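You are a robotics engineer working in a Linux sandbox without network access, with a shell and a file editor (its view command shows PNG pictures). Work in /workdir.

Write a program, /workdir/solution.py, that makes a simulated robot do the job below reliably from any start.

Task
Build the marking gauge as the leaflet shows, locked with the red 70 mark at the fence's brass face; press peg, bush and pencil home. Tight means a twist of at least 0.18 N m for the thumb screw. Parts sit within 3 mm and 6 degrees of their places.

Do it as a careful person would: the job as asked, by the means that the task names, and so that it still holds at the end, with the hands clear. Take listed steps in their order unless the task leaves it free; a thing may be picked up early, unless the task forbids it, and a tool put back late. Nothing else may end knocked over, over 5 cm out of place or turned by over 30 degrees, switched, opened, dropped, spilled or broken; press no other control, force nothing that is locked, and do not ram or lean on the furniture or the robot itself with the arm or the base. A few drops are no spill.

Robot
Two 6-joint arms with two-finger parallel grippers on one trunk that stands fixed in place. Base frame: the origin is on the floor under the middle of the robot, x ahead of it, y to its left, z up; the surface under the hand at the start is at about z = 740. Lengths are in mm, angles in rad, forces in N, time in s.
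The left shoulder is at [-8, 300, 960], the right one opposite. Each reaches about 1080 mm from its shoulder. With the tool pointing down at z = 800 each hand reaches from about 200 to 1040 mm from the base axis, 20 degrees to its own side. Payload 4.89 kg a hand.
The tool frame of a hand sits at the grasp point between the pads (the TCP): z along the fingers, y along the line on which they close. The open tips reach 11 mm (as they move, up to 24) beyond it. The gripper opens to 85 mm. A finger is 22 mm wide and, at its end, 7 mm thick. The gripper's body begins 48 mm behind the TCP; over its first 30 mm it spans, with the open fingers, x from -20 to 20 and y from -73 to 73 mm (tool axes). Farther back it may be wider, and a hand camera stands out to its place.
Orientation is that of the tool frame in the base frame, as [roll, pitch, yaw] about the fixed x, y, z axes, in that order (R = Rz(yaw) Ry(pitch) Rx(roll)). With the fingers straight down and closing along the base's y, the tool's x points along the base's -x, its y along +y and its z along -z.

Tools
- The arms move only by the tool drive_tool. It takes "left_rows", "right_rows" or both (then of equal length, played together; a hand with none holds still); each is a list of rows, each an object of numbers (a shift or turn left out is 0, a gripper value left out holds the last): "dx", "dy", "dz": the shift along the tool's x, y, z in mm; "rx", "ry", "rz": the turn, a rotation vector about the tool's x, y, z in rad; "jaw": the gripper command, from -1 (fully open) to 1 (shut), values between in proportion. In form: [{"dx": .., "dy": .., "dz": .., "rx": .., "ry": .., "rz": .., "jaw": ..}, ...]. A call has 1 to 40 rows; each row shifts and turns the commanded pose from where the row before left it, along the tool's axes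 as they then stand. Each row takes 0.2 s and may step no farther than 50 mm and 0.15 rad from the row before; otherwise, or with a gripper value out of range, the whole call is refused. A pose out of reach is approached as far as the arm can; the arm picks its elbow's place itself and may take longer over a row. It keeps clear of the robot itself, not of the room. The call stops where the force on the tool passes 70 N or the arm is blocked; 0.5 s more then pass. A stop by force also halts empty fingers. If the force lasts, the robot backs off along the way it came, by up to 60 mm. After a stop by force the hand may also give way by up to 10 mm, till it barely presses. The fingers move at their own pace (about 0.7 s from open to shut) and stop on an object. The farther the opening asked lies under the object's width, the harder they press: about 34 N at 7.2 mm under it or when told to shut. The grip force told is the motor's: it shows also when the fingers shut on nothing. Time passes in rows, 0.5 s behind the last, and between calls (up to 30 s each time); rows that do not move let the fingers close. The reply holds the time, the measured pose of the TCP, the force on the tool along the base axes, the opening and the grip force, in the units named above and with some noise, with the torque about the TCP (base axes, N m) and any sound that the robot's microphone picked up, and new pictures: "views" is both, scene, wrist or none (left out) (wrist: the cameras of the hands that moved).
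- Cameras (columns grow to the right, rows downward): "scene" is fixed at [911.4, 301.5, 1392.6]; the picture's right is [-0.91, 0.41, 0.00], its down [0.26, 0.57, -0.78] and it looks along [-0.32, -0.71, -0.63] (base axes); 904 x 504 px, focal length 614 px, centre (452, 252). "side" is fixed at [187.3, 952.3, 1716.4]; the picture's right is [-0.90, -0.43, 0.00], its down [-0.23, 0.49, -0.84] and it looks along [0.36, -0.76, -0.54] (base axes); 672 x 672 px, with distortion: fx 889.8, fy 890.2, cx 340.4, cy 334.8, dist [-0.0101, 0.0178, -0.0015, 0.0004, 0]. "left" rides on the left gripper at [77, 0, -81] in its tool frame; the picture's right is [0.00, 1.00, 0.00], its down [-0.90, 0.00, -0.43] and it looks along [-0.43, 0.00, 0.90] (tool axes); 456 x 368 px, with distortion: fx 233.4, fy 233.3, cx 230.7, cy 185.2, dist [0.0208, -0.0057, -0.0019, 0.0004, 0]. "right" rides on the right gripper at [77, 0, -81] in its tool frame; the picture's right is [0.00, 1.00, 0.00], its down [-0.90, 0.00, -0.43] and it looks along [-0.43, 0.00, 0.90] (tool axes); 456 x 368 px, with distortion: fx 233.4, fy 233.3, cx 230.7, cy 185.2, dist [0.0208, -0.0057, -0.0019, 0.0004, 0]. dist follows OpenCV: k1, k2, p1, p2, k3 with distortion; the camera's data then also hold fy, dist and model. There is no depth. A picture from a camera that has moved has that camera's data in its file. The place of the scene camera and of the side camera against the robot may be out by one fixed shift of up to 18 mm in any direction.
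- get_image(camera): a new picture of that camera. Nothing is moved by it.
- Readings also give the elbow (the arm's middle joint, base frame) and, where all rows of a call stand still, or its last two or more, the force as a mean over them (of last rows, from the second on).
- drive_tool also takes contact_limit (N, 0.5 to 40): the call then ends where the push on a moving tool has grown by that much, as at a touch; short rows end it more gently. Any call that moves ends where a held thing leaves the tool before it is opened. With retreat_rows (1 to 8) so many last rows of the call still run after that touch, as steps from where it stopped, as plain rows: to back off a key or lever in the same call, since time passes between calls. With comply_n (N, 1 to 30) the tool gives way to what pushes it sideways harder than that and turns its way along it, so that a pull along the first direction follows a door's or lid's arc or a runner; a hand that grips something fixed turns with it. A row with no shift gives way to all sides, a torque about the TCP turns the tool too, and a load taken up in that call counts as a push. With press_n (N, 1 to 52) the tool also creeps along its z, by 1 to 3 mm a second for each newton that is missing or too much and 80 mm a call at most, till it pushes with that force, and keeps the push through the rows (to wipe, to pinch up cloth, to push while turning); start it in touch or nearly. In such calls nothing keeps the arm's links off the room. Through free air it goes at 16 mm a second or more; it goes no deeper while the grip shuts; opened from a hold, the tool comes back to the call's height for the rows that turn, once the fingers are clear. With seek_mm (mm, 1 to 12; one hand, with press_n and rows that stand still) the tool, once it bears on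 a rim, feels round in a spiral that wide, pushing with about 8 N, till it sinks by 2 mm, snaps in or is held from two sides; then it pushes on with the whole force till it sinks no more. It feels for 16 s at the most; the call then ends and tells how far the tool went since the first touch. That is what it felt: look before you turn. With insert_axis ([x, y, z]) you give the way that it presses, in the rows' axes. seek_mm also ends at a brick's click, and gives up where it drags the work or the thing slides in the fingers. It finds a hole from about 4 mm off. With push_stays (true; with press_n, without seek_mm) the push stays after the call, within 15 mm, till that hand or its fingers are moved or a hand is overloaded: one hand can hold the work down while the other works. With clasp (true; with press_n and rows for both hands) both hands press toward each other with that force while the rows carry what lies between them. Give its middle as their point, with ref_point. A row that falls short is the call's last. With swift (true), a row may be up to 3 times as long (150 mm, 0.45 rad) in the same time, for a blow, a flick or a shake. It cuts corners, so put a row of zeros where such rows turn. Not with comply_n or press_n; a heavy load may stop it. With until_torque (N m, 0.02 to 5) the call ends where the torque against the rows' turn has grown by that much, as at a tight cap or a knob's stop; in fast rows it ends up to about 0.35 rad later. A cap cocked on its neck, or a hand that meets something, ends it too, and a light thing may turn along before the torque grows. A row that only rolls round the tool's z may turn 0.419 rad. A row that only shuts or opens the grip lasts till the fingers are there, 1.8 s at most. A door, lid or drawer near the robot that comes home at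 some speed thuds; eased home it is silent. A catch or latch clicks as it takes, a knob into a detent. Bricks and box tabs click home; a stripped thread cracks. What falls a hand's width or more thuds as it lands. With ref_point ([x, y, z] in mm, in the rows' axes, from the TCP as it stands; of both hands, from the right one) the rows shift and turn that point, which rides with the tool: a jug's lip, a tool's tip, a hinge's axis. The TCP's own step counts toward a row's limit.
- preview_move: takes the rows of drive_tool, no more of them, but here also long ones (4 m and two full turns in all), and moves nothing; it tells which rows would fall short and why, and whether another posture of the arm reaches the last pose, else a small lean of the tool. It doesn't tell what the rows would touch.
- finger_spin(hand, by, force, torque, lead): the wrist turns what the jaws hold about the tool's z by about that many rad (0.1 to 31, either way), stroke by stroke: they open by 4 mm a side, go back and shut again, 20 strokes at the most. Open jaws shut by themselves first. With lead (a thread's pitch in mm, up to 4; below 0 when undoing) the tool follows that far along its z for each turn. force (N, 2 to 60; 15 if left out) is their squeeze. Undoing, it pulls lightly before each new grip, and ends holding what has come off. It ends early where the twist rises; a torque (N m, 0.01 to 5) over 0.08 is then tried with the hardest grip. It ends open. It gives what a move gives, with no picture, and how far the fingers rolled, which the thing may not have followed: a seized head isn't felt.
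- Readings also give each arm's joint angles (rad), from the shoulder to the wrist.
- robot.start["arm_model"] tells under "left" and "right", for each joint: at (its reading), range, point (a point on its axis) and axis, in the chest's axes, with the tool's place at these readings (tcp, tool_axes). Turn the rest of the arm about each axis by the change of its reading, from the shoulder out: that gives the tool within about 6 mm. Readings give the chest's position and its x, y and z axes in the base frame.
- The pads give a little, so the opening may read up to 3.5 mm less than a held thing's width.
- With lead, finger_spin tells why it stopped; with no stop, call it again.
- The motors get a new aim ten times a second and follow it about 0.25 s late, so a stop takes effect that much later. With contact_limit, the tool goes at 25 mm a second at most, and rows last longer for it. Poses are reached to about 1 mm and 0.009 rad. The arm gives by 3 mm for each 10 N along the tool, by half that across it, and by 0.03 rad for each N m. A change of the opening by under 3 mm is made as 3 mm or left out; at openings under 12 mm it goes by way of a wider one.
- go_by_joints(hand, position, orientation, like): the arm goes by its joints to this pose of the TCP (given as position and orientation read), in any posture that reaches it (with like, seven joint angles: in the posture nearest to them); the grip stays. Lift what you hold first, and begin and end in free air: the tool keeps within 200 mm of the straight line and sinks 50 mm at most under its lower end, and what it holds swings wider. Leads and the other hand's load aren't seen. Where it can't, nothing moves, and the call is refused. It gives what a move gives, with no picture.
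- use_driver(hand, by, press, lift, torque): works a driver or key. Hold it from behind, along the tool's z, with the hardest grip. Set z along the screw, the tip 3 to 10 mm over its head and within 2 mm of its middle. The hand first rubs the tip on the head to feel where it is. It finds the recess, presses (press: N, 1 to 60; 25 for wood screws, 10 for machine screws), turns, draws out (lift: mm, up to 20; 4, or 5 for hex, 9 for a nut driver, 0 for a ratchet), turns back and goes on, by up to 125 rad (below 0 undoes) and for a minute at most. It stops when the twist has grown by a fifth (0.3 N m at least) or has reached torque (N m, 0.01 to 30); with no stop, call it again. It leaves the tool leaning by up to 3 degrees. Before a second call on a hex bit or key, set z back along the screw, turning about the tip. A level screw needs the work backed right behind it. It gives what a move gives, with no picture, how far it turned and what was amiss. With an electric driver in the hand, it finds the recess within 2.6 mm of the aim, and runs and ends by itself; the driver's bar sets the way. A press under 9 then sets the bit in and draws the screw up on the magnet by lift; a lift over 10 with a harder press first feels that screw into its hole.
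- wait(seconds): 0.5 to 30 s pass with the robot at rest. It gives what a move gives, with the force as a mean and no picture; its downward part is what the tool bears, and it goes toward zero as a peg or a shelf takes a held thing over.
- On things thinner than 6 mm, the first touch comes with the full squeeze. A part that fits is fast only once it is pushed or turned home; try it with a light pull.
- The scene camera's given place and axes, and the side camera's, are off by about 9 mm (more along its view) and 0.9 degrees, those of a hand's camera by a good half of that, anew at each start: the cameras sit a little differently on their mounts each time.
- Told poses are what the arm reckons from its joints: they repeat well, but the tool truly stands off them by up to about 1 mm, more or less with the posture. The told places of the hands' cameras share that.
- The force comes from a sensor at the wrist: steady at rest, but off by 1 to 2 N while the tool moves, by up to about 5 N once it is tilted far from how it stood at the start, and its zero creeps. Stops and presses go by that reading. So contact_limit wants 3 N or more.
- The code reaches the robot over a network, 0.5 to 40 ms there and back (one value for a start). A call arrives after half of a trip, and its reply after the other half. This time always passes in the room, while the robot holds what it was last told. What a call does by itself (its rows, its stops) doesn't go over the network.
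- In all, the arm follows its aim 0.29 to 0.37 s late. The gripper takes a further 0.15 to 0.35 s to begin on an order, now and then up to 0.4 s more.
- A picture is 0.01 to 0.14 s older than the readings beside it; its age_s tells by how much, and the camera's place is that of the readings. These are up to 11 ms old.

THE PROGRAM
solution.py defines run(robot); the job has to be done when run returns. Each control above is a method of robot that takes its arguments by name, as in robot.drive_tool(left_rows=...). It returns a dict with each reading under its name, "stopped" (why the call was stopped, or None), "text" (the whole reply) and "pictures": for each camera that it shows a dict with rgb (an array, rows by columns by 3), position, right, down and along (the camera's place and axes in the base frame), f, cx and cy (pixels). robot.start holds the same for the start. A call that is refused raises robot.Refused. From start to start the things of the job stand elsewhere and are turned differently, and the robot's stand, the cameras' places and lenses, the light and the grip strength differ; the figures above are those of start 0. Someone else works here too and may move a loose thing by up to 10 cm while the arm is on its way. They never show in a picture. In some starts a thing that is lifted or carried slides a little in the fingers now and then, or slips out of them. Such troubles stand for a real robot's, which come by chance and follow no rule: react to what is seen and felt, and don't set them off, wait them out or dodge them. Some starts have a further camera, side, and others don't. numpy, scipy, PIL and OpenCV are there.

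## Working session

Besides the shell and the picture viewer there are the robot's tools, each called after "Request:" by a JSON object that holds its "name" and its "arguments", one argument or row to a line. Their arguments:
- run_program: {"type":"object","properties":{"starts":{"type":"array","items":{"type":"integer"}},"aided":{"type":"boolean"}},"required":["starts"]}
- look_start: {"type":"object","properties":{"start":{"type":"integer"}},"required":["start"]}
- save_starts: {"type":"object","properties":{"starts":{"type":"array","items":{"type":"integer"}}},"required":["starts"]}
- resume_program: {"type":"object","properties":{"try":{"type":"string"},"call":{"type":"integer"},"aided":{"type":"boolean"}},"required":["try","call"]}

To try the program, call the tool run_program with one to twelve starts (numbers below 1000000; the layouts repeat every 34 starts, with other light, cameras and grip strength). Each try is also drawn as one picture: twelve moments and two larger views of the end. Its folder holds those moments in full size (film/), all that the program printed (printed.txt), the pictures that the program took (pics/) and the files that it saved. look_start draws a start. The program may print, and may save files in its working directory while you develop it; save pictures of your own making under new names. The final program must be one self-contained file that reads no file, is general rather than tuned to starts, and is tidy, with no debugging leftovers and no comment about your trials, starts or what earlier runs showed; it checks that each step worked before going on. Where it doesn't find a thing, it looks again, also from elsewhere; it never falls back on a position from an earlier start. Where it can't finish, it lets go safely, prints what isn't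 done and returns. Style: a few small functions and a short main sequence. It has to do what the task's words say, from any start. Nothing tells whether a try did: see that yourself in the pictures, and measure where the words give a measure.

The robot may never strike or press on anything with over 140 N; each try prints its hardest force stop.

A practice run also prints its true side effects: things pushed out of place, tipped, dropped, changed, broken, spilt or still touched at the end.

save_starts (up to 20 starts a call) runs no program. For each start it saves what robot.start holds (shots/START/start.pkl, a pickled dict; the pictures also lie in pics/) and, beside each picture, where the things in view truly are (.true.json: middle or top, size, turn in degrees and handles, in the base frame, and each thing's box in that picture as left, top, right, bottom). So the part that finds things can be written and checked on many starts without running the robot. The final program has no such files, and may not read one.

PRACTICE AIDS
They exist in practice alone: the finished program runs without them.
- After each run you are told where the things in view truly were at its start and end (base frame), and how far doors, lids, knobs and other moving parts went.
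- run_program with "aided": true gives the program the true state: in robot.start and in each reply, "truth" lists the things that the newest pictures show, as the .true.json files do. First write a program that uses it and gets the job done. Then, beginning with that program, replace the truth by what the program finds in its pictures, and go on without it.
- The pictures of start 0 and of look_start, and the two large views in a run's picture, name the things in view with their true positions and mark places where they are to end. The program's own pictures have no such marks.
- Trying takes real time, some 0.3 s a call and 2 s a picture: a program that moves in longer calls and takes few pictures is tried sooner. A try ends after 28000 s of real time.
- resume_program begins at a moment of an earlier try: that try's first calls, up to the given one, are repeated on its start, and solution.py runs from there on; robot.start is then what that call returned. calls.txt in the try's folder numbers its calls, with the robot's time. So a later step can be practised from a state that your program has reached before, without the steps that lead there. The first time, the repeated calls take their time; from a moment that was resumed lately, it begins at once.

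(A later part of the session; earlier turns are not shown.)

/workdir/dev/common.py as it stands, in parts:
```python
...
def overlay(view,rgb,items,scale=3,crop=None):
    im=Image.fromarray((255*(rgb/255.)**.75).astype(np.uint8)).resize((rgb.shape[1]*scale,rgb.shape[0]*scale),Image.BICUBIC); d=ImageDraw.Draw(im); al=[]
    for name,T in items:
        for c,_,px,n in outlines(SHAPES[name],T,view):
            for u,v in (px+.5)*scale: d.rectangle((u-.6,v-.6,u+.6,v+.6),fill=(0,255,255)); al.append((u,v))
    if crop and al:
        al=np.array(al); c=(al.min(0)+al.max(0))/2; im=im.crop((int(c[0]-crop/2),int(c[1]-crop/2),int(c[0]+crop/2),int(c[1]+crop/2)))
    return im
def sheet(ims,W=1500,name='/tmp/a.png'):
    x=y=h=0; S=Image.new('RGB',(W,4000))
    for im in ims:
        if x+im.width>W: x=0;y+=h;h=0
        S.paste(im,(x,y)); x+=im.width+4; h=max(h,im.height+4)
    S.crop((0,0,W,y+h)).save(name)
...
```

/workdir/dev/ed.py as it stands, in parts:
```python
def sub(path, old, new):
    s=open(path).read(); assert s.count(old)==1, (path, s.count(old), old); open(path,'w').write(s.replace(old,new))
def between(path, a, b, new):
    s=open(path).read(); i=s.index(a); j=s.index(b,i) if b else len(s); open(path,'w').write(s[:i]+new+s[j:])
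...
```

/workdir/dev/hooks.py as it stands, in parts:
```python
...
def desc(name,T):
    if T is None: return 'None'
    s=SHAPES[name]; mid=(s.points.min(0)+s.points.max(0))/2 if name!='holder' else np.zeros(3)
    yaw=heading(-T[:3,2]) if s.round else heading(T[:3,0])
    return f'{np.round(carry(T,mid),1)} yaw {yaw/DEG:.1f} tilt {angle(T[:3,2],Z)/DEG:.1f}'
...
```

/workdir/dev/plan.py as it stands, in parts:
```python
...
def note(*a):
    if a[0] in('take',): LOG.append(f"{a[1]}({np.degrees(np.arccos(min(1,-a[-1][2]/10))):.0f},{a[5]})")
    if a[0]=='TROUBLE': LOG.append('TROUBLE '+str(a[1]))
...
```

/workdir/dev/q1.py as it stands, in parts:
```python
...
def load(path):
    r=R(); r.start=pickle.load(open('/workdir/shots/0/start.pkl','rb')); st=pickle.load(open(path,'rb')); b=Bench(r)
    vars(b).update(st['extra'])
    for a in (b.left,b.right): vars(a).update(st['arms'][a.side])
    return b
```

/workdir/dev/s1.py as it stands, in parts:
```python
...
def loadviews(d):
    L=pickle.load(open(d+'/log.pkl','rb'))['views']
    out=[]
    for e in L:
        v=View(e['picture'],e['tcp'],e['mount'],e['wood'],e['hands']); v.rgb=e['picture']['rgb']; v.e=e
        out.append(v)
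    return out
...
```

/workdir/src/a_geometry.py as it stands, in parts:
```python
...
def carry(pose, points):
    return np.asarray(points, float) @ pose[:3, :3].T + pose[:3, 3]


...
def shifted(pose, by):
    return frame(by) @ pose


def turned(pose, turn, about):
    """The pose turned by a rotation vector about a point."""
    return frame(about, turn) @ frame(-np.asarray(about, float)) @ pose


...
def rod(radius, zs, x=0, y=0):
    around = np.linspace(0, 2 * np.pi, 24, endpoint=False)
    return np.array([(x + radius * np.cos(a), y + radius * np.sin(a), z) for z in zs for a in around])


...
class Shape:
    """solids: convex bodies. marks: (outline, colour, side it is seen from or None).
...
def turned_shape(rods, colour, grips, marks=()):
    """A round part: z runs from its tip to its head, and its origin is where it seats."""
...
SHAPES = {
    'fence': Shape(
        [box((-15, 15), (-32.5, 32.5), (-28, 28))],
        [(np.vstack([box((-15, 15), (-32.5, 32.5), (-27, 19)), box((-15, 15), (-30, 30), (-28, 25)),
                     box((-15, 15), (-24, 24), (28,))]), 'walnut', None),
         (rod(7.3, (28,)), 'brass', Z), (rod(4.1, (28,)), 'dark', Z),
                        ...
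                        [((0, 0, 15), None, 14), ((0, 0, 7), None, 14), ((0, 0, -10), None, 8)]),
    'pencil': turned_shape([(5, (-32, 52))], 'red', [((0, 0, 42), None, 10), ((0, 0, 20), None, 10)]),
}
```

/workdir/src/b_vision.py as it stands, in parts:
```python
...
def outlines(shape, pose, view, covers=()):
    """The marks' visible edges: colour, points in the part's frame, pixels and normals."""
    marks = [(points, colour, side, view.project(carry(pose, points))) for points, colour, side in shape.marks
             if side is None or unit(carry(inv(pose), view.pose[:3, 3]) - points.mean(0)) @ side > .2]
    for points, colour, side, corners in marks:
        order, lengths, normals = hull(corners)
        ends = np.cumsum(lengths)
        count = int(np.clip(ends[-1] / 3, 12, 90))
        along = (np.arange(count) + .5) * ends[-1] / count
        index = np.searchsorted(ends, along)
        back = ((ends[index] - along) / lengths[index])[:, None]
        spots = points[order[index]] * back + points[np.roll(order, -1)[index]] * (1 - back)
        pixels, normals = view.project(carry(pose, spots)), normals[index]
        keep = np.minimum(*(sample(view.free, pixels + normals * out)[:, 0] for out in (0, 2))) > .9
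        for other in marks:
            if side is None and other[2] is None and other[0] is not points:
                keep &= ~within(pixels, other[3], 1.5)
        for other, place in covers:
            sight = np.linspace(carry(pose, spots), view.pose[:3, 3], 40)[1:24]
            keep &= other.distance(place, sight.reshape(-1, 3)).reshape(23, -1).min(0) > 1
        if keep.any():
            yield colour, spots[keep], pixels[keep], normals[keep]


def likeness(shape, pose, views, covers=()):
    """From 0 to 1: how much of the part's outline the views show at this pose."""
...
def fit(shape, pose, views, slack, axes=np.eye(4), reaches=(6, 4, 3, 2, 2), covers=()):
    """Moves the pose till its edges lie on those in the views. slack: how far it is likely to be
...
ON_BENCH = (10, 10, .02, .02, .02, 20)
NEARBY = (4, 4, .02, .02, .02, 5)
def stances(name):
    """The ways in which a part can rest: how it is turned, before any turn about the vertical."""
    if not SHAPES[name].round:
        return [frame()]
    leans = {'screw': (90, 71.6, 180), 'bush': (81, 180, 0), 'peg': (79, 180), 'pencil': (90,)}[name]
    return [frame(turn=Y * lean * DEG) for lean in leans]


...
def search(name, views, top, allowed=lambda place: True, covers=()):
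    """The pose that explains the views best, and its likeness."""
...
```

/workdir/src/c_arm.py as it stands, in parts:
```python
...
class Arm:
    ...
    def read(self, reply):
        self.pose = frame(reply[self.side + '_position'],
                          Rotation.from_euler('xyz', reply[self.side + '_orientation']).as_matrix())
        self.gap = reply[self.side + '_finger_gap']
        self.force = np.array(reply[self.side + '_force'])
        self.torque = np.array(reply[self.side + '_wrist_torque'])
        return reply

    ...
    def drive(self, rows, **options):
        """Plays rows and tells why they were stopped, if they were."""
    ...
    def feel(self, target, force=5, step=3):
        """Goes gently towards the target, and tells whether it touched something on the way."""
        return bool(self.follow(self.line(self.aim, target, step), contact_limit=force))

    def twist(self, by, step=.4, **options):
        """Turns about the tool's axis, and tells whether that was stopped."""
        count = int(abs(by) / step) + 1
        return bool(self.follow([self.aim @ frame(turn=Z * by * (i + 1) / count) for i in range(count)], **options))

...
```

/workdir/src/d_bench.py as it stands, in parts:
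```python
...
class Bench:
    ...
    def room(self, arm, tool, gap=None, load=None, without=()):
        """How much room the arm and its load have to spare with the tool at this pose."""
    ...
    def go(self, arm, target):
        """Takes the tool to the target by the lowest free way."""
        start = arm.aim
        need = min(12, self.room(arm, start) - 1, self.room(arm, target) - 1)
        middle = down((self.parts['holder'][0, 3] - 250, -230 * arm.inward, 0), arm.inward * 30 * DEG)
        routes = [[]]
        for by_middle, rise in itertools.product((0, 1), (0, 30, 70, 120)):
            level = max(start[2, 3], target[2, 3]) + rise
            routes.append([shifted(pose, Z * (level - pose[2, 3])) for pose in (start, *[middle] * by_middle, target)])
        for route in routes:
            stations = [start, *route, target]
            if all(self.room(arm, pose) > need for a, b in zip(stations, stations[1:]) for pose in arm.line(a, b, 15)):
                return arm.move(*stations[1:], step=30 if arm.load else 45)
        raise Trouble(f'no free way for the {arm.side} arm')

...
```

```bash
cd /workdir && cat src/f_job.py; cat dev/build.sh dev/hooks.py dev/ed.py
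```

```text
# ---------------------------------------------------------------- the job

FENCE_HOLD = down((0, 0, 9.5))                     # the right hand from above, its camera behind
BEAM_HOLD = down((94.5, 0, 14.5), 0, -52.5 * DEG)  # the left hand at an end, its camera along the scale
STROKE = (-2.9, .7)                                # the right wrist's turns that clear the left hand
PITCH, TIGHT = 1.25, .27                           # the screw's thread (mm) and twist (N m)
# Above its seat: where a part's tip meets its hole, and where the part is let go of. Then its grips.
ENTRIES = {'screw': (19.3, 7, [((0, 0, 8), None, 26)]), 'peg': (16, 5, SHAPES['peg'].grips[:2]),
           'bush': (18, 7, [((0, 0, 11), None, 21)]), 'pencil': (41, 13, SHAPES['pencil'].grips)}


def lay_out(bench):
    """Stands the fence at the workplace with its brass face to the left, and the beam before it."""
    work = frame((bench.parts['holder'][0, 3] - 330, -230, bench.top + FENCE_TOP), Z * 90 * DEG)
    goals = {'fence': work, 'beam': work @ frame((140, 0, BEAM_TOP - FENCE_TOP))}
    if bench.lost & set(goals):
        raise Trouble('the fence or the beam is not found')
    near_edge = {name: carry(pose, SHAPES[name].points).min(0) - work[:3, 3] for name, pose in bench.parts.items()}
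    for name in {'screw', 'bush'} - bench.lost:
        if near_edge[name][0] < 70 or near_edge[name][2] + FENCE_TOP > 8:
            relocate(bench, name, free_places(bench, name))
    for name in sorted(goals, key=lambda name: near_edge[name][0]):
        corners = SHAPES[name].points
        if np.abs(carry(bench.parts[name], corners) - carry(goals[name], corners)).max() > 8:
            relocate(bench, name, [goals[name]] if vacant(bench, name, goals[name], 6) else [])


def read_mark(bench):
    return mark_error(bench.left.look(), bench.left.pose @ inv(BEAM_HOLD))


def set_mark(bench):
    """While the right hand holds the fence, slides the beam so that the mark just shows at the face."""
    left, off = bench.left, read_mark(bench)
    if abs(off) > .8:
        left.move(shifted(left.aim, (left.pose @ inv(BEAM_HOLD))[:3, 0] * off * .8), step=3)


def probe(arm, tool, way, depth, across, offsets):
    """From a pose of the tool 8 mm before a hole, pushes the held part straight in by this depth.
    Where it meets the rim, it draws back and tries beside. Hands back the pose that it went in from."""
    (name, held), = arm.load.items()
    end = carry(held, X * -100 if name == 'beam' else np.zeros(3))
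    other = arm.other.pose
    for offset in sorted(offsets, key=np.linalg.norm):
        start = shifted(tool, across * offset[0] + np.cross(way, across) * offset[1])
        arm.move(start, step=10)
        arm.settle(start, end)
        if not arm.feel(shifted(start, way * (8 + depth)), 9, 2):
            return start
        note('peck failed', offset, (arm.pose - start)[:3, 3] @ way - 8); truth(name, 'fence', 'beam')
        arm.move(start, step=10)
        arm.other.settle(other, within=1)
    arm.move(shifted(tool, way * -15))
    raise Trouble(f'the {name} does not go into its hole')


def pass_beam(bench):
    """The right hand holds the fence, and the left hand pushes the beam through it."""
    def before(distance):
        return slot @ frame(X * (100 + FACE + distance)) @ inv(left.load['beam'])

    left, right = bench.left, bench.right
    lay_out(bench)
    take(bench, right, 'fence', FENCE_HOLD, 65)
    take(bench, left, 'beam', BEAM_HOLD, 22)
    slot = shifted(bench.pose('fence'), Z * (left.top - right.top))
    left.move(before(25), before(8), step=10)
    view, beam = left.look(), bench.pose('beam')
    seen = fit(SHAPES['fence'], slot, [view], (2, 2, .02, .02, .02, .1), covers=[(SHAPES['beam'], beam)])
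    seen_beam = fit(SHAPES['beam'], beam, [view], (1, 1, .02, .02, .02, 1), reaches=(4, 3, 2, 2))
    note('slot', slot[:3, 3], 'seen', seen[:3, 3], 'end', carry(beam, X * -100), 'seen', carry(seen_beam, X * -100)); truth('fence', 'beam')
    slot = shifted(slot, (seen - slot)[:3, 3] - carry(seen_beam - beam, X * -100))
    start = probe(left, before(8), -slot[:3, 0], 9, Z, itertools.product((0, 1.6, -1.6, 3.2, -3.2), (0, 1.7, -1.7)))
    if left.feel(shifted(start, slot[:3, 0] * -(8 + 100 + MARK)), 20, 5):
        left.move(shifted(start, slot[:3, 0] * 15), step=10)
        raise Trouble('the beam sticks in the fence')
    set_mark(bench)
    note('inserted', left.force, right.force); truth('fence', 'beam')
    let_go(bench, right)
    bench.parts['beam'] = bench.parts['fence'] @ inv(frame(SEATS['fence']))
    left.load, bench.mounted = {}, {'fence': 0}


def insert(bench, name):
    """Sets a round part into its hole in the gauge and lets go of it."""
    arm, (mouth, stop, grips) = bench.right, ENTRIES[name]
    goal = fetch(bench, name, all_round(bench.seat(name, stop)), grips)
    tool = shifted(goal, Z * (mouth + 8 - stop)) @ inv(arm.load[name])
    bench.go(arm, shifted(tool, Z * 12))
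    arm.move(tool, step=10); bench.left.look(); arm.look(); note('over hole', desc(name, bench.pose(name)), 'beam', desc('beam', bench.pose('beam'))); truth(name, 'beam', 'fence')
    probe(arm, tool, -Z, mouth - stop, unit(np.cross(Z, tool[:3, 1])), itertools.product((0, 1.9, -1.9, 3.8, -3.8), (0, 2, -2)))
    let_go(bench, arm)
    bench.mounted[name] = LOOSE.get(name, 0)


def over(bench, name, height, spin=-1.2):
    """The upright tool with its fingertips this high over the top of a mounted part."""
    tool = down(carry(bench.pose(name), Z * (SHAPES[name].points[:, 2].max() + height + tip(15))))
    return tool @ frame(turn=Z * (spin - bench.right.spin(tool)))


def grip_head(bench, name, spin=-1.2):
    arm, width = bench.right, SHAPES[name].grips[0][2]
    arm.grip(width + OPEN)
    bench.go(arm, back(over(bench, name, -10, spin), 45))
    seen = spot(bench, arm, name)
    if not close_on(arm, over(bench, name, -10, spin), width):
        raise Trouble(f'the {name} is not in the fingers') if seen else lose(bench, name, 'in its hole')


def run_down(bench):
    """Turns the screw with a light grip till it bears on the beam. The turning draws the fence to
    the hand's axis, so the mark is set anew at each stroke."""
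    arm, stroke = bench.right, STROKE[1] - STROKE[0]
    for _ in range(12):
        arm.grip(22)
        set_mark(bench)
        arm.move(shifted(arm.aim, Z * -PITCH * stroke / (2 * np.pi)))
        seated = arm.twist(stroke, until_torque=.1)
        arm.grip(34)
        arm.twist((np.mean(STROKE) if seated else STROKE[0]) - arm.spin(arm.aim))
        if seated:
            return


def slacken(arm):
    """Undoes the screw till the beam slides freely."""
    for end in (STROKE[1], STROKE[1], STROKE[0]):
        turn = STROKE[0] - arm.spin(arm.aim)
        arm.grip(0)
        arm.twist(turn)
        arm.grip(34)
        arm.move(shifted(arm.aim, Z * -PITCH * turn / (2 * np.pi)))
        arm.twist(end - STROKE[0])


def tighten(arm):
    """Turns the screw with the hardest grip till it is tight, and tells the twist that it took."""
    arm.grip(0)
    arm.drive([{}] * 4)
    zero = arm.torque[2]
    arm.twist(STROKE[1] + .3 - arm.spin(arm.aim), .05, until_torque=.12)
    for _ in range(10):
        arm.drive([{}] * 4)
        note('twist', arm.torque[2] - zero, arm.spin(arm.pose) * 10)
        if arm.torque[2] - zero > TIGHT:
            break
        arm.twist(.05)
    return arm.torque[2] - zero


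def lock(bench):
    """Screws the thumb screw in, and tightens it with the mark at the brass face."""
    arm = bench.right
    if 'screw' not in bench.mounted:
        insert(bench, 'screw')
    grip_head(bench, 'screw', STROKE[0])
    bench.mounted['screw'] = 0
    try:
        for _ in range(3):
            run_down(bench)
            twist, off = tighten(arm), read_mark(bench)
            note('locked', twist * 100, 'off', off); truth('fence', 'beam', 'screw')
            if twist < .22:
                raise Trouble('the screw does not get tight')
            if abs(off) < 1.4:
                return
            slacken(arm)
        raise Trouble('the mark does not stay at the brass face')
    finally:
        let_go(bench, arm)


def is_fast(bench, name):
    """Tries a part with a light pull."""
    arm = bench.right
    grip_head(bench, name)
    start = arm.aim
    held = arm.feel(shifted(start, Z * 8), 5, 1)
    if not held:
        arm.feel(start, 8, 1)
    let_go(bench, arm)
    return held


def press_in(bench, name):
    """Puts a part into its hole and presses it with the shut fingers till it snaps home."""
    left, arm = bench.left, bench.right
    if name not in bench.mounted:
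        bench.go(arm, down(bench.seat(name, 95)[:3, 3]))
        spot(bench, arm, 'beam')
        insert(bench, name)
    arm.grip(0)
    bench.go(arm, over(bench, name, 25))
    arm.settle(over(bench, name, 25))
    arm.snapped, level = False, left.pose
    touched = arm.feel(over(bench, name, -6), 4, 2)
    height = (arm.pose - over(bench, name, 0))[2, 3]
    note('touch', height)
    for force in (30, 36, 42) if touched and height < 10 else ():
        arm.drive([{}] * 12, press_n=force)
        if arm.snapped:
            break
    truth(name, 'beam')
    arm.follow(arm.line(arm.aim, shifted(arm.aim, Z * 60), 12))
    arm.aim = arm.pose
    left.settle(level)
    left.grip(30)   # lets the gauge stand level again
    left.grip(0)
    if not touched:
        raise lose(bench, name, 'in its hole')
    if height >= 10:
        bench.parts[name] = bench.seat(name, bench.mounted.pop(name) + height)
        raise Trouble(f'the {name} is cocked in its hole')
    if not arm.snapped and not is_fast(bench, name):
        raise Trouble(f'the {name} is not pressed home')


def turn_gauge(bench):
    """Turns the gauge by its screw, in the tightening sense, so that the left hand gets the peg's end."""
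    left, right = bench.left, bench.right
    grip_head(bench, 'screw', STROKE[0] + .2)
    if bench.parts['beam'][1, 0] > 0:
        let_go(bench, left)
        right.twist(np.pi, .2)
        bench.parts['beam'] = bench.parts['beam'] @ frame(turn=Z * np.pi)
    try:
        left.grip(22 + OPEN)
        spot(bench, left, 'beam')
        beam = shifted(bench.parts['beam'], Z * (left.top - right.top))
        if not close_on(left, beam @ frame(turn=Z * np.pi) @ BEAM_HOLD, 22):
            raise Trouble('the left hand did not get hold of the gauge')
    finally:
        let_go(bench, right)


STEPS = [('finding the parts', Bench.explore), ('beam through the fence', pass_beam),
         ('thumb screw tight at the mark', lock), ('peg', lambda bench: press_in(bench, 'peg')),
         ('turning the gauge', turn_gauge), ('bush', lambda bench: press_in(bench, 'bush')),
         ('pencil', lambda bench: press_in(bench, 'pencil'))]


def attempt(bench, *actions, times=10):
    """Does the actions, and after a mishap all of them anew; tells whether they got done."""
    for _ in range(times):
        try:
            for action in actions:
                action(bench)
            return True
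        except (Trouble, bench.robot.Refused) as trouble:
            note('TROUBLE', trouble)
            print(f'Mishap: {trouble}.')


def leave(bench):
    """Lets go of everything and takes the hands away."""
    for arm in (bench.right, bench.left):
        let_go(bench, arm)
        arm.move(shifted(arm.aim, Z * 60))


def run(robot):
    bench = Bench(robot)
    for number, (_, step) in enumerate(STEPS):
        note('STEP', _)
        if not attempt(bench, tidy, step):
            print('Not done:', '; '.join(words for words, _ in STEPS[number:]))
            attempt(bench, tidy, times=1)
            break
        save_state(bench, f'step{number}')
    attempt(bench, leave, times=2)
#!/bin/bash
# usage: build.sh [extra main file]   (with hooks)
cd /workdir; cat src/*.py $1 dev/hooks.py > solution.py; python3 -c "import ast;ast.parse(open('solution.py').read())"


# ---- development hooks
import pickle as _pk, sys as _sys, time as _time, traceback as _tb
_LOG=dict(views=[],notes=[]); _out=None; _TRUTH={}
def note(*a):
    np.set_printoptions(precision=1,suppress=True,linewidth=200)
    print(f'[{_W.n} t{_W.clock:.0f}]',*a,file=_out); _out.flush()
def desc(name,T):
    if T is None: return 'None'
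    s=SHAPES[name]; mid=(s.points.min(0)+s.points.max(0))/2 if name!='holder' else np.zeros(3)
    yaw=heading(-T[:3,2]) if s.round else heading(T[:3,0])
    return f'{np.round(carry(T,mid),1)} yaw {yaw/DEG:.1f} tilt {angle(T[:3,2],Z)/DEG:.1f}'
class _W:
    n=0; clock=0; last=None
    def __init__(s,r): s._r=r; s.start=r.start; s.Refused=r.Refused
    def __getattr__(s,k):
        def f(**kw):
            r=getattr(s._r,k)(**kw); _W.n+=1
            if 'clock' in r: _W.clock=r['clock']; _W.last=r
            if 'truth' in r: _TRUTH.update({t['name']:t for t in (r['truth']['things'] if isinstance(r['truth'],dict) else r['truth'])})
            known=('clock','left_','right_','chest','left joints','right joints','taken')
            extra=[l for l in r['text'].split('\n') if l.strip() and not l.startswith(known)]
            opts={a:(np.round(b,2).tolist() if isinstance(b,list) else b) for a,b in kw.items() if not a.endswith('rows') and a!='camera'}
            if extra or (opts and k!='get_image'):
                h='left' if 'left_rows' in kw or kw.get('hand')=='left' else 'right'
                note('   ',k,h,opts,r.get(h+'_position'),'F',r.get(h+'_force'),'M',r.get(h+'_wrist_torque'),'gap',r.get(h+'_finger_gap'),' | '.join(extra).replace('the force on the tool changed by as much as was asked; the commanded pose now lies on the row\'s line, as far along as the tool got','TOUCH')[:900])
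            return r
        return f
_look=Arm.look
def _looked(self):
    init=View.__init__
    def spy(v,picture,tcp,mount,wood=None,hands=()):
        _LOG['views'].append(dict(n=_W.n,side=self.side,picture=picture,tcp=tcp,mount=mount,wood=wood,hands=np.array(hands,np.float32),top=self.top,tool=self.pose,gap=self.gap,truth=dict(_TRUTH))); v.n=_W.n
        init(v,picture,tcp,mount,wood,hands)
    View.__init__=spy
    try: return _look(self)
    finally: View.__init__=init
Arm.look=_looked
_run=run
def run(robot):
    global _out
    _out=open('notes.txt','w'); t=_time.time()
    try: _run(_W(robot))
    except Exception:
        note(_tb.format_exc()); print('CRASH',_tb.format_exc()[-300:])
    finally:
        note('real',_time.time()-t); _pk.dump(_LOG,open('log.pkl','wb'))
def save_state(bench,name):
    st=dict(parts=bench.parts,planes=bench.planes,clutter=bench.clutter,top=bench.top,extra={k:v for k,v in vars(bench).items() if k not in ('robot','left','right')},arms={a.side:{k:v for k,v in vars(a).items() if k not in ('robot','other')} for a in (bench.left,bench.right)})
    _pk.dump(st,open(name+'.state','wb')); note('STATE',name,'saved at call',_W.n)
def load_state(robot,path):
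    st=_pk.load(open(path,'rb')); full=_pk.load(open('/workdir/shots/0/start.pkl','rb'))
    keep=robot.start; robot.start=full; bench=Bench(robot); robot.start=keep
    vars(bench).update(st['extra'])
    for a in (bench.left,bench.right): vars(a).update(st['arms'][a.side])
    return bench
def truth(*names):
    for n in names:
        t=_TRUTH.get(dict(fence='gauge fence',beam='gauge beam',screw='thumb screw',bush='pencil bush',peg='stop peg',pencil='pencil stub')[n])
        if t: note('   TRUE',n,t['centre'],t['yaw'],t['tilt'],{k:v for k,v in t.items() if k not in ('name','centre','yaw','tilt','size','box')})
def sub(path, old, new):
    s=open(path).read(); assert s.count(old)==1, (path, s.count(old), old); open(path,'w').write(s.replace(old,new))
def between(path, a, b, new):
    s=open(path).read(); i=s.index(a); j=s.index(b,i) if b else len(s); open(path,'w').write(s[:i]+new+s[j:])
A,B,C,D,E,F=['/workdir/src/'+n for n in 'a_geometry.py b_vision.py c_arm.py d_bench.py e_handling.py f_job.py'.split()]
```

```bash
cd /workdir && ls runs | tail -30 && grep -l "found pencil" runs/*/notes.txt; grep -A1 "found pencil" runs/*/notes.txt | cut -c1-220 | head -30; cat dev/s1.py dev/v.py dev/st.py dev/q1.py
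```

```text
013_start31
014_start31
015_start31
016_start31
017_start31
018_start31
019_start31
020_start31
021_start31
022_start31
023_start31
024_start31
025_start31
026_start31
027_start31
028_start31
029_start31
029_start33
030_start20
030_start29
030_start3
030_start33
030_start5
030_start8
031_start0
031_start20
031_start26
031_start3
031_start33
031_start8
runs/031_start0/notes.txt
runs/031_start0/notes.txt:[442 t670] found pencil [ 533.  -259.2  744.9] yaw 130.0 tilt 90.0 [0.69, 0.0, 0.0, 0.0, -0.0]
runs/031_start0/notes.txt-[442 t670]    TRUE pencil [547.0, -275.0, 745.0] -140.0 90 {'foot_top_z': [739.0, 751.0]}
--
runs/031_start0/notes.txt:[518 t796] found pencil [ 517.7 -302.2  744.9] yaw -43.6 tilt 90.0 [0.67, 0.0, 0.0, 0.0, -0.0]
runs/031_start0/notes.txt-[518 t796]    TRUE pencil [518.0, -302.0, 745.0] 46.0 90 {'foot_top_z': [739.0, 751.0]}
--
runs/031_start0/notes.txt:[545 t839] found pencil [ 616.3 -309.1  744.9] yaw 44.6 tilt 90.0 [0.67, 0.0, 0.0, 0.0, -0.0]
runs/031_start0/notes.txt-[545 t839]    TRUE pencil [632.0, -292.0, 745.0] -46.0 90 {'foot_top_z': [739.0, 751.0]}
--
runs/031_start0/notes.txt:[574 t883] found pencil [ 614.8 -241.3  744.9] yaw 135.7 tilt 90.0 [0.67, 0.0, 0.0, 0.0, -0.0]
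runs/031_start0/notes.txt-[574 t883]    TRUE pencil [615.0, -241.0, 745.0] 45.0 90 {'foot_top_z': [739.0, 751.0]}
exec(open('/workdir/dev/common.py').read())
def loadviews(d):
    L=pickle.load(open(d+'/log.pkl','rb'))['views']
    out=[]
    for e in L:
        v=View(e['picture'],e['tcp'],e['mount'],e['wood'],e['hands']); v.rgb=e['picture']['rgb']; v.e=e
        out.append(v)
    return out
def mosaic(views,top,xs,ys,f,step=2):
    grid=level_grid(xs,ys,top,step); vals=[];ws=[]
    for v in views:
        px=v.project(grid); fr=sample(v.free,px)>.9
        ray=grid-v.pose[:3,3]; w=fr*(np.abs(ray[...,2])/np.linalg.norm(ray,axis=-1))**12
        vals.append(sample(f(v),px)); ws.append(w)
    vals=np.array(vals,float); ws=np.array(ws); 
    b=ws.argmax(0); i,j=np.indices(b.shape)
    return vals[b,i,j]*( (ws.max(0)>0) if vals.ndim==3 else (ws.max(0)>0)[...,None])
if __name__=='__main__':
    ims=[]
    for st in (0,3,8,21,26,29):
        V=loadviews(f'runs/006_start{st}'); top=V[-1].e['top']; peg=truth0(st)['peg']['centre']
        m=mosaic(V[8:],top,(peg[0]-450,peg[0]+300),(peg[1]-250,peg[1]+700),lambda v:v.rgb)
        ims.append(Image.fromarray(m[::-1,::-1].astype(np.uint8)))
    sheet(ims,1450)
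# usage: v.py run n1 n2 ... [mask]  -> views by call number (nearest)
__name__='x'
exec(open('/workdir/dev/s1.py').read())
V=loadviews('runs/'+sys.argv[1]); a=sys.argv[2:]
mask='mask' in a; sc=2 if 'big' in a else 1
ns=[int(x) for x in a if x.lstrip('-').isdigit()]
if not ns: print([(v.e['n'],v.e['side'][0]) for v in V])
ims=[]
for n in ns:
    v=V[n] if n<0 else min(V,key=lambda v:abs(v.e['n']-n))
    rgb=v.rgb.copy()
    if mask: rgb[v.free<.5,0]=160
    im=Image.fromarray(rgb).resize((456*sc,368*sc),Image.BICUBIC); ImageDraw.Draw(im).text((4,4),f"{v.e['n']} {v.e['side']}",fill=(255,0,0)); ims.append(im)
if ims: sheet(ims,min(len(ims)*460*sc,1840 if sc==2 else 1380))
import sys,re,glob
for d in sorted(sum((glob.glob(f'runs/{a}*') for a in sys.argv[1:]),[])):
    try: L=open(d+'/notes.txt').read().split('\n')
    except Exception: continue
    out=[]
    for i,l in enumerate(L):
        if 'STEP' in l: out.append('|')
        elif '] slot' in l: out.append('beam')
        elif 'over hole' in l: out.append(L[i+1].split()[3] if 'TRUE' in L[i+1] else 'ins')
        elif 'peck failed' in l: out.append('x%.0f'%float(l.split()[-1]))
        elif "'seek_mm'" in l: out.append('seek')
        elif 'TROUBLE' in l: out.append('['+l.split('TROUBLE ')[1][:40].replace('the ','')+']')
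        elif '] locked' in l: out.append('T%.0f/%.1f'%(float(l.split()[3]),float(l.split()[5])))
        elif '] touch' in l: out.append('t%.0f'%float(l.split()[-1]))
        elif "{'press_n'" in l: out.append('P'+re.search(r"press_n': (\d+)",l).group(1)+('!' if 'snap' in l else ''))
        elif 'heard' in l: out.append('('+l.split('heard: ')[1][:12]+')')
    print(d[5:],' '.join(out))
# planner debugging on a saved state
__name__='x'
exec(open('/workdir/dev/fake.py').read())
def load(path):
    r=R(); r.start=pickle.load(open('/workdir/shots/0/start.pkl','rb')); st=pickle.load(open(path,'rb')); b=Bench(r)
    vars(b).update(st['extra'])
    for a in (b.left,b.right): vars(a).update(st['arms'][a.side])
    return b
```

```bash
cd /workdir && python3 - <<'E'
exec(open('dev/ed.py').read())
between(A,"    'pencil': turned_shape(","}\n",'''    'pencil': Shape(
        [rod(5, (-32, 52))],
        [(rod(5, (-11, 52)), 'red', None), (np.vstack([rod(5, (-11,)), rod(1.3, (-27,))]), 'pale', None),
         (rod(1.2, (-27, -32)), 'dark', None)],
        ('red', Z * 20, 630), [((0, 0, 42), None, 10), ((0, 0, 20), None, 10)]),
''')
sub(B,"if side is None and other[2] is None and other[0] is not points:","if side is None and other[1:3] == (colour, None) and other[0] is not points:")
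sub(B,"'bush': (81, 180, 0)","'bush': (80.4, 180, 0)")
E
cat dev/common.py; python3 dev/v.py 031_start0 440 442 518 545 574 big
```

```text
import pickle,sys,time,glob,json
exec(''.join(open(f).read() for f in sorted(glob.glob('/workdir/src/*.py'))))
from PIL import Image,ImageDraw
np.set_printoptions(precision=1,suppress=True,linewidth=160)
def desc(name,T):
    if T is None: return 'None'
    s=SHAPES[name]; mid=(s.points.min(0)+s.points.max(0))/2 if name!='holder' else np.zeros(3)
    yaw=heading(-T[:3,2]) if s.round else heading(T[:3,0])
    return f'{carry(T,mid)} yaw {yaw/DEG:.1f} tilt {angle(T[:3,2],Z)/DEG:.1f}'
def overlay(view,rgb,items,scale=3,crop=None):
    im=Image.fromarray((255*(rgb/255.)**.75).astype(np.uint8)).resize((rgb.shape[1]*scale,rgb.shape[0]*scale),Image.BICUBIC); d=ImageDraw.Draw(im); al=[]
    for name,T in items:
        for c,_,px,n in outlines(SHAPES[name],T,view):
            for u,v in (px+.5)*scale: d.rectangle((u-.6,v-.6,u+.6,v+.6),fill=(0,255,255)); al.append((u,v))
    if crop and al:
        al=np.array(al); c=(al.min(0)+al.max(0))/2; im=im.crop((int(c[0]-crop/2),int(c[1]-crop/2),int(c[0]+crop/2),int(c[1]+crop/2)))
    return im
def sheet(ims,W=1500,name='/tmp/a.png'):
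    x=y=h=0; S=Image.new('RGB',(W,4000))
    for im in ims:
        if x+im.width>W: x=0;y+=h;h=0
        S.paste(im,(x,y)); x+=im.width+4; h=max(h,im.height+4)
    S.crop((0,0,W,y+h)).save(name)
def truth0(st):
    th={}
    for f in glob.glob(f'/workdir/shots/{st%34}/pics/*.true.json'):
        for t in json.load(open(f))['things']: th[t['name']]=t
    return {k:th[v] for k,v in dict(fence='gauge fence',beam='gauge beam',screw='thumb screw',bush='pencil bush',peg='stop peg',pencil='pencil stub').items()}
```

View /tmp/a.png

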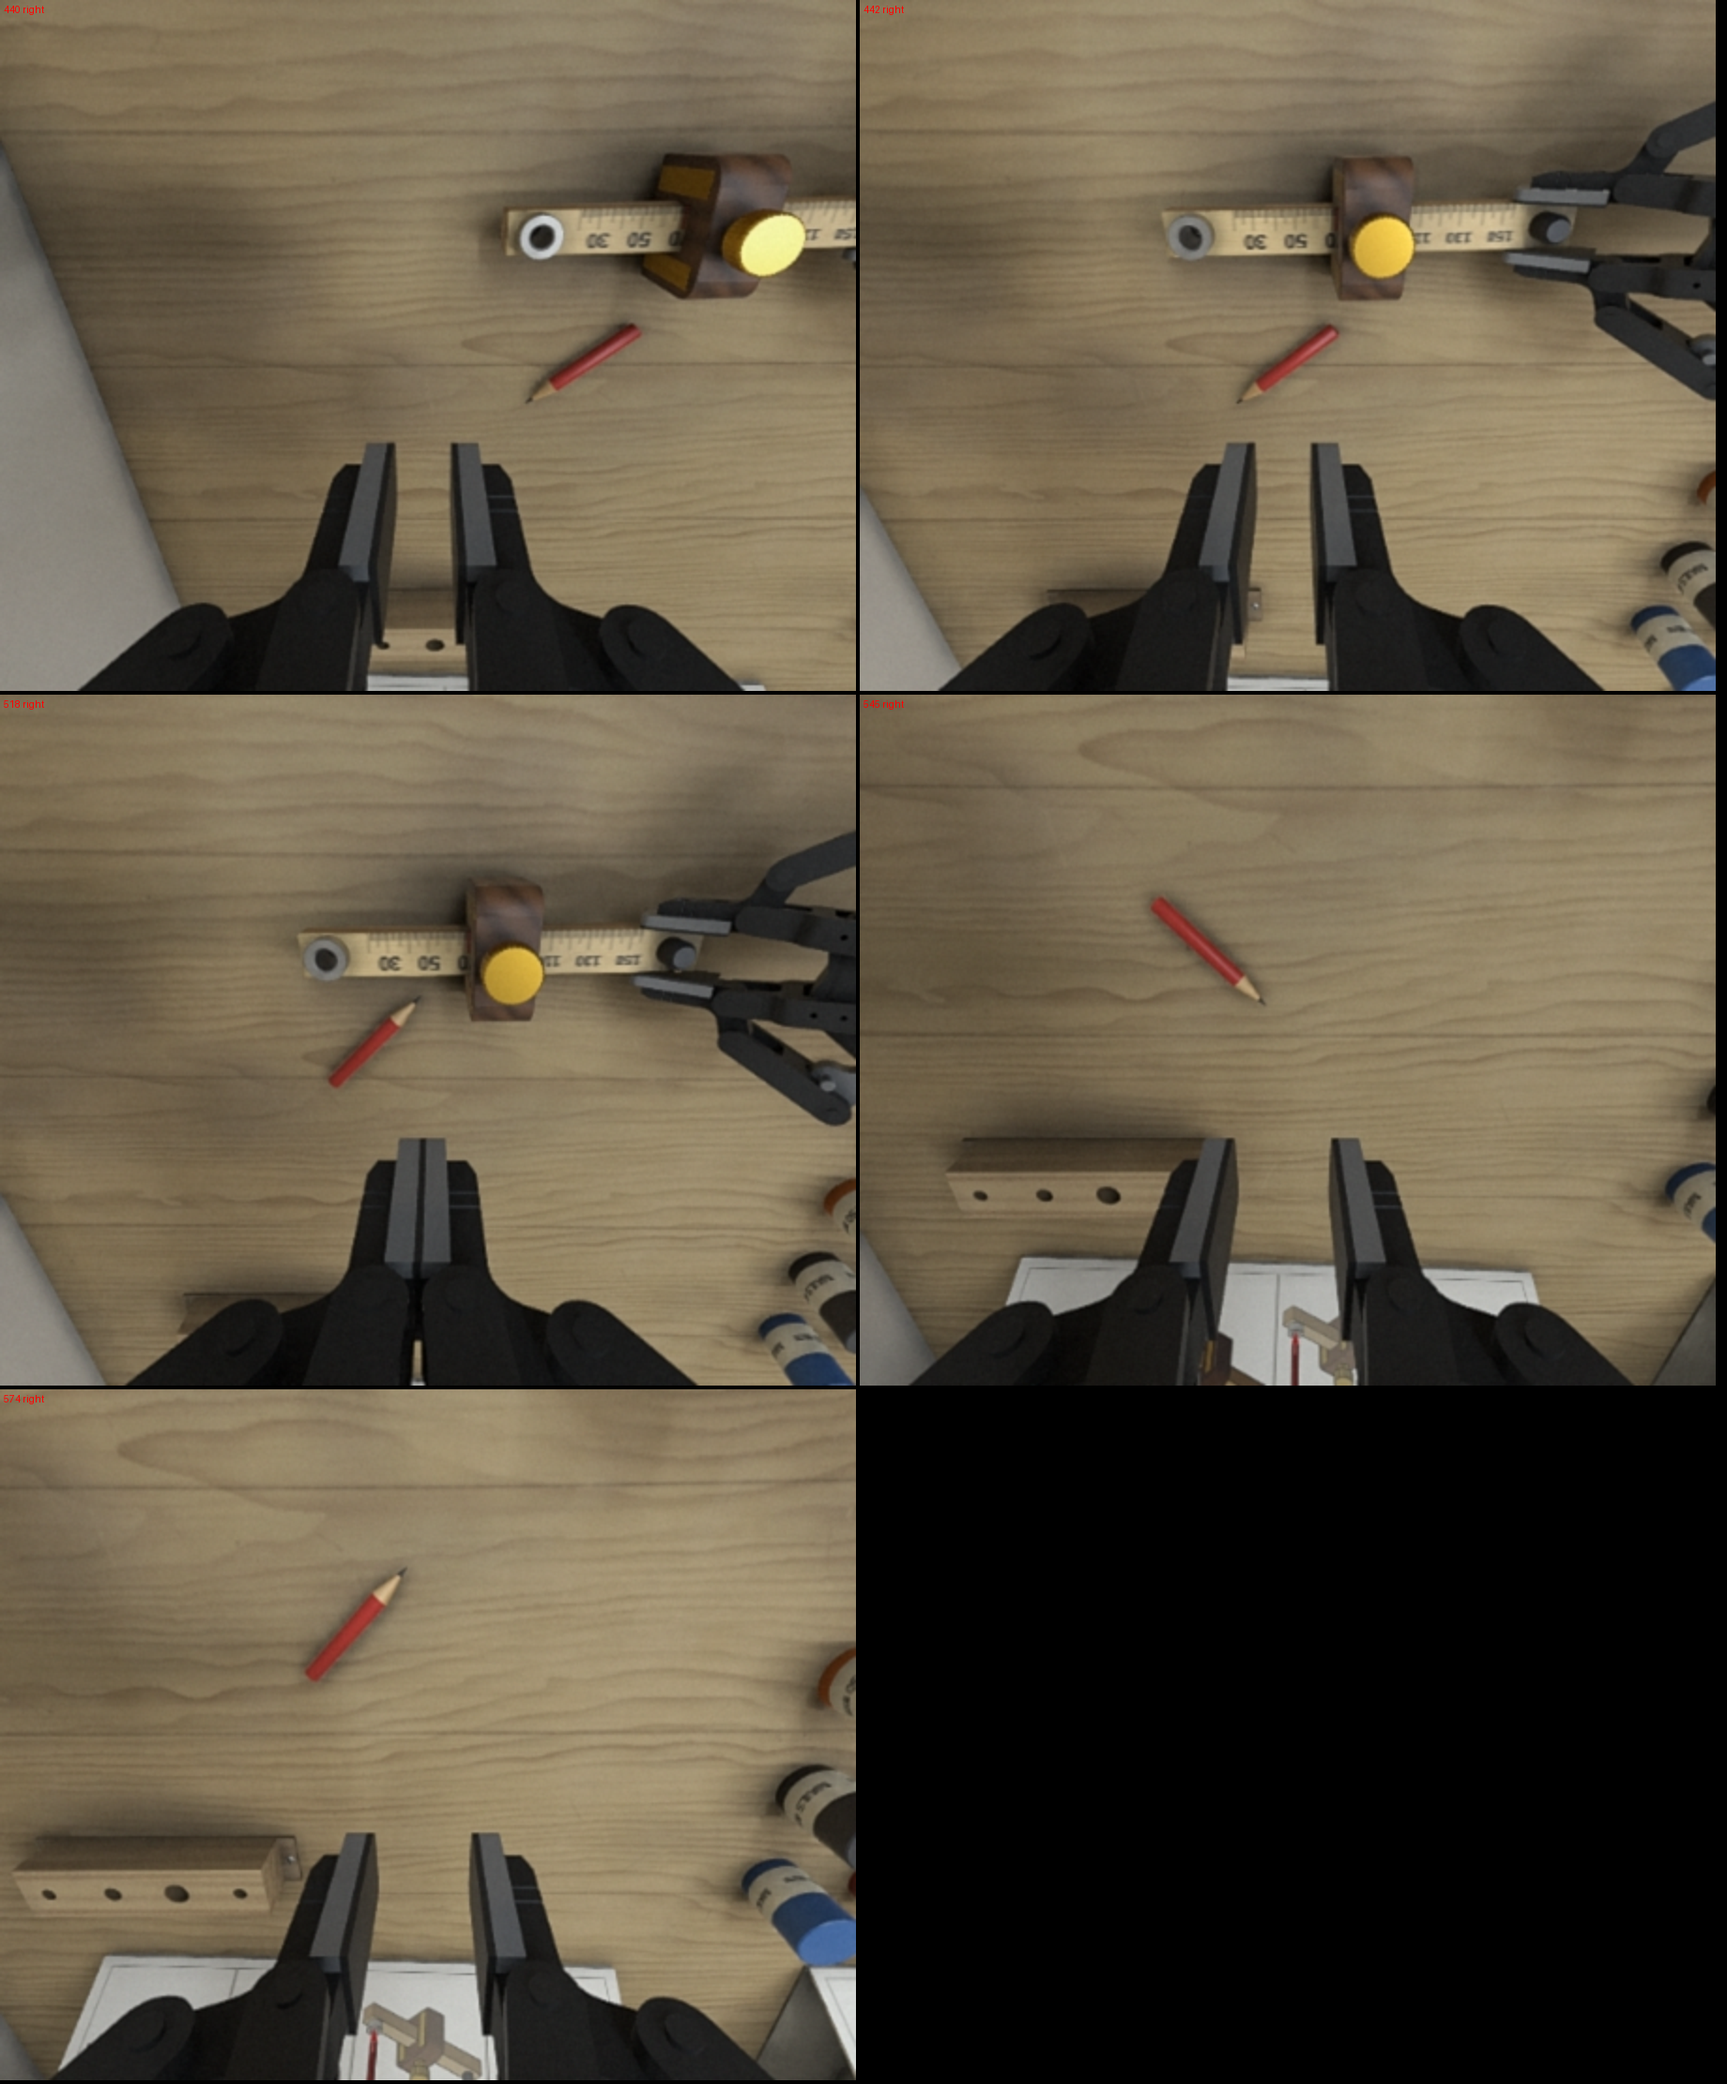

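```bash
cd /workdir && export OMP_NUM_THREADS=1 && cat > /tmp/t1.py <<'E'
__name__='x'
exec(open('/workdir/dev/s1.py').read())
V=loadviews('runs/031_start0'); top=V[-1].e['top']
ims=[]
for n in (442,518,545,574):
    vs=[v for v in V if n-3<=v.e['n']<=n and v.e['side']=='right']
    for sub in (vs,vs[:1],vs[-1:]):
        pose,sc=search('pencil',sub,top,lambda p:p[0]<720)
        flip=turned(pose,Z*np.pi,carry(pose,Z*20.5)); flip=fit(SHAPES['pencil'],flip,sub,ON_BENCH)
        t=sub[-1].e['truth'].get('pencil stub')
        print(n,len(sub),desc('pencil',pose),round(sc,2),'flip',round(likeness(SHAPES['pencil'],flip,sub),2),t['centre'],t['yaw'])
    ims.append(overlay(vs[-1],vs[-1].rgb,[('pencil',pose)],3,330))
sheet(ims,1400)
# in holder
import re
for d in sorted(glob.glob('runs/031*')):
    V=loadviews(d); st=pickle.load(open(d+'/step0.state','rb'))
    for l in open(d+'/notes.txt'):
        if 'spot right pencil' in l:
            n=int(l[1:].split()[0]); v=min(V,key=lambda v:abs(v.e['n']-n)); old=st['parts']['pencil']; cov=[(SHAPES['holder'],st['parts']['holder'])]
            pose=fit(SHAPES['pencil'],old,[v],NEARBY,reaches=(8,6,4,3,2,2),covers=cov)
            print(d,desc('pencil',pose),round(likeness(SHAPES['pencil'],pose,[v],cov),2),v.e['truth']['pencil stub']['centre'],l[l.index('pencil'):60+l.index('pencil')]); break
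E
python3 /tmp/t1.py
```

```text
442 2 [ 547.  -275.7  744.9] yaw -49.8 tilt 90.0 0.84 flip 0.49 [547.0, -275.0, 745.0] -140.0
442 1 [ 546.5 -275.9  744.9] yaw -49.8 tilt 90.0 0.82 flip 0.47 [547.0, -275.0, 745.0] -140.0
442 1 [ 547.6 -275.8  744.9] yaw -49.9 tilt 90.0 0.81 flip 0.47 [547.0, -275.0, 745.0] -140.0
518 2 [ 519.2 -303.5  744.9] yaw 136.3 tilt 90.0 0.87 flip 0.49 [518.0, -302.0, 745.0] 46.0
518 1 [ 518.9 -303.9  744.9] yaw 136.3 tilt 90.0 0.84 flip 0.48 [518.0, -302.0, 745.0] 46.0
518 1 [ 519.4 -303.2  744.9] yaw 136.3 tilt 90.0 0.85 flip 0.45 [518.0, -302.0, 745.0] 46.0
545 2 [ 631.9 -293.7  744.9] yaw 44.6 tilt 90.0 0.9 flip 0.46 [632.0, -292.0, 745.0] -46.0
545 1 [ 631.8 -293.6  744.9] yaw 44.6 tilt 90.0 0.86 flip 0.46 [632.0, -292.0, 745.0] -46.0
545 1 [ 631.9 -293.8  744.9] yaw 44.6 tilt 90.0 0.88 flip 0.46 [632.0, -292.0, 745.0] -46.0
574 2 [ 616.  -242.4  744.9] yaw 135.6 tilt 90.0 0.9 flip 0.48 [615.0, -241.0, 745.0] 45.0
574 1 [ 615.5 -242.6  744.9] yaw 135.7 tilt 90.0 0.89 flip 0.47 [615.0, -241.0, 745.0] 45.0
574 1 [ 616.4 -242.3  744.9] yaw 135.7 tilt 90.0 0.89 flip 0.44 [615.0, -241.0, 745.0] 45.0
runs/031_start0 [ 784.2 -411.1  785.9] yaw -36.6 tilt 0.0 0.83 [784.0, -411.0, 786.0] pencil [ 784.2 -411.1  785.9] yaw -36.9 tilt 0.0 0.83 moved 
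runs/031_start20 [ 734.9 -459.9  786.9] yaw -7.3 tilt 0.0 0.83 [734.0, -460.0, 786.0] pencil [ 734.9 -459.9  786.9] yaw -6.0 tilt 0.0 0.83 moved [
runs/031_start26 [ 783.5 -459.9  786.2] yaw -36.4 tilt 0.0 0.83 [784.0, -460.0, 786.0] pencil [ 783.5 -459.9  786.2] yaw -36.6 tilt 0.0 0.82 moved 
runs/031_start3 [ 732.8 -459.8  786.1] yaw -16.9 tilt 0.0 0.84 [734.0, -460.0, 786.0] pencil [ 732.8 -459.8  786.1] yaw -16.3 tilt 0.0 0.84 moved 
runs/031_start33 [ 734.5 -510.5  785.2] yaw 17.0 tilt 0.0 0.84 [734.0, -510.0, 786.0] pencil [ 734.5 -510.5  785.2] yaw 18.7 tilt 0.0 0.83 moved [
runs/031_start8 [ 833.3 -461.   786.3] yaw -32.1 tilt 0.0 0.82 [834.0, -460.0, 786.0] pencil [ 833.3 -461.1  786.3] yaw -33.3 tilt 0.0 0.82 moved 
```

```bash
cd /workdir && python3 dev/st.py 030 031 | cut -c1-700; grep -h -B1 "slipped" runs/0[23]*/notes.txt | grep -v "^--" | cut -c1-260
```

```text
030_start20 | | beam | screw seek [right arm did not get through: it fe] screw seek [screw does not go into its hole] [no place for screw is free] [no place for screw is free] [no place for screw is free] [no place for screw is free] [no place for screw is free] (thud)
030_start29 | | beam | screw seek T30/-0.9 | peg t6 P30! | | bush t-0 P30! | pencil t-1 P30!
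030_start3 | | [right arm did not get through: stopp] [right arm did not get through: stopp] beam | [right arm did not get through: stopp] [no grip on screw is free] [no grip on screw is free] [no grip on screw is free] [no grip on screw is free] [no grip on screw is free]
030_start33 | | [beam is not where it was] beam | screw seek T41/-0.9 | peg seek t4 P30! | | bush seek [right arm did not get through: it fe] bush seek t13 P30 P36 P42 [bush is not pressed home] t8 P30 P36 P42 [bush is not pressed home] t7 P30 P36 P42 [bush is not pressed home] t6 P30 P36 P42 [bush is not pressed home] t6 P30 P36 P42 [bush is not pressed home]
030_start5 | | [fence is not where it was] beam | screw T31/-0.9 | peg t5 P30! | | bush seek t-2 P30! | pencil t-1 P30!
030_start8 | | beam | [right arm did not get through: stopp] screw seek [right arm did not get through: it fe] screw seek [screw does not go into its hole] [no place for screw is free] [no place for screw is free] [no place for screw is free] [no place for screw is free] (thud, thud)
031_start0 | | [beam is not in fingers] [beam has slipped out of fingers] beam x4 x4 | [no free way for right arm] screw T34/-0.9 | peg t5 P30! | | bush x2 x2 x2 x2 x2 t-1 P30! | [pencil has slipped out of finger] pencil x23 x24 x24 x24 x23 x22 x23 t-6 [pencil is not in its hole] [pencil is not in fingers] [pencil is not in fingers] pencil t0 P30!
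031_start20 | | beam | screw x1 T35/0.1 | peg t5 P30! | | bush x4 x1 x2 x3 x2 x2 x2 x2 x3 x1 x3 x1 x2 x2 x2 [bush does not go into its hole] bush x4 x4 x3 x4 x3 x2 x3 x4 x3 x2 x4 x2 x3 x3 x4 [bush does not go into its hole] bush x4 x3 x4 t-1 P30! | pencil t-0 P30!
031_start26 | | beam | screw T34/-0.6 | peg t4 P30! | | bush t-1 P30! | pencil t0 P30!
031_start3 | | [beam has slipped out of fingers] beam | screw x1 T36/-0.8 | peg t5 P30! | | bush x2 t-1 P30! | pencil t0 P30!
031_start33 | | beam | screw T37/-0.0 | peg x0 t5 P30! | | bush t-0 P30! | pencil t1 P30!
031_start8 | | [fence is not where it was] beam | screw T33/-0.4 | peg t5 P30! | | bush t-0 P30! | pencil t0 P30 P36!
[80 t130]     drive_tool right {} [465.4, -100.3, 785.3] F [0.1, 0.0, 0.2] M [0.01, 0.01, -0.02] gap 0.0 stopped in row 24 (right hand): the held thing left the tool; the commanded pose is now the measured one
[80 t130] TROUBLE the beam has slipped out of the fingers
[436 t662]     drive_tool right {} [472.3, -321.7, 891.9] F [-0.3, 0.5, 0.5] M [-0.05, -0.05, 0.0] gap 0.0 stopped in row 14 (right hand): the held thing left the tool; the commanded pose is now the measured one
[436 t662] TROUBLE the pencil has slipped out of the fingers
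[87 t156]     drive_tool right {} [474.3, -111.2, 786.1] F [1.7, 0.4, -0.7] M [-0.06, 0.25, 0.0] gap 0.0 stopped in row 23 (right hand): the held thing left the tool; the commanded pose is now the measured one
[87 t156] TROUBLE the beam has slipped out of the fingers
```

```bash
cd /workdir && python3 - <<'E'
exec(open('dev/ed.py').read())
sub(C,'''    def twist(self, by''','''    def seek(self, way):
        """Bearing lightly on a rim, feels round for the hole."""
        self.drive([{}] * 3, press_n=8, seek_mm=4, insert_axis=(way @ self.pose[:3, :3]).tolist())
        self.aim = self.pose

    def twist(self, by''')
sub(F,'''        if not arm.feel(shifted(start, way * (8 + depth)), 9, 2):
            return start
''','''        blocked = arm.feel(shifted(start, way * (8 + depth)), 9, 2)
        if blocked and name == 'bush':   # its fit is too close to be hit by tries alone
            note('peck failed', offset, (arm.pose - start)[:3, 3] @ way - 8)
            arm.seek(way)
        if not blocked or (arm.pose - start)[:3, 3] @ way > 8 + depth - 1:
            return start
''')
sub(D,'''        need = min(12, self.room(arm, start) - 1, self.room(arm, target) - 1)
''','''        ends = min(self.room(arm, start), self.room(arm, target))
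''')
sub(D,'''        for route in routes:
''','''        for need, route in itertools.product((min(12, ends - 1), min(3, ends - 3)), routes):
''')
E
dev/build.sh
```

```text
(no output)
```

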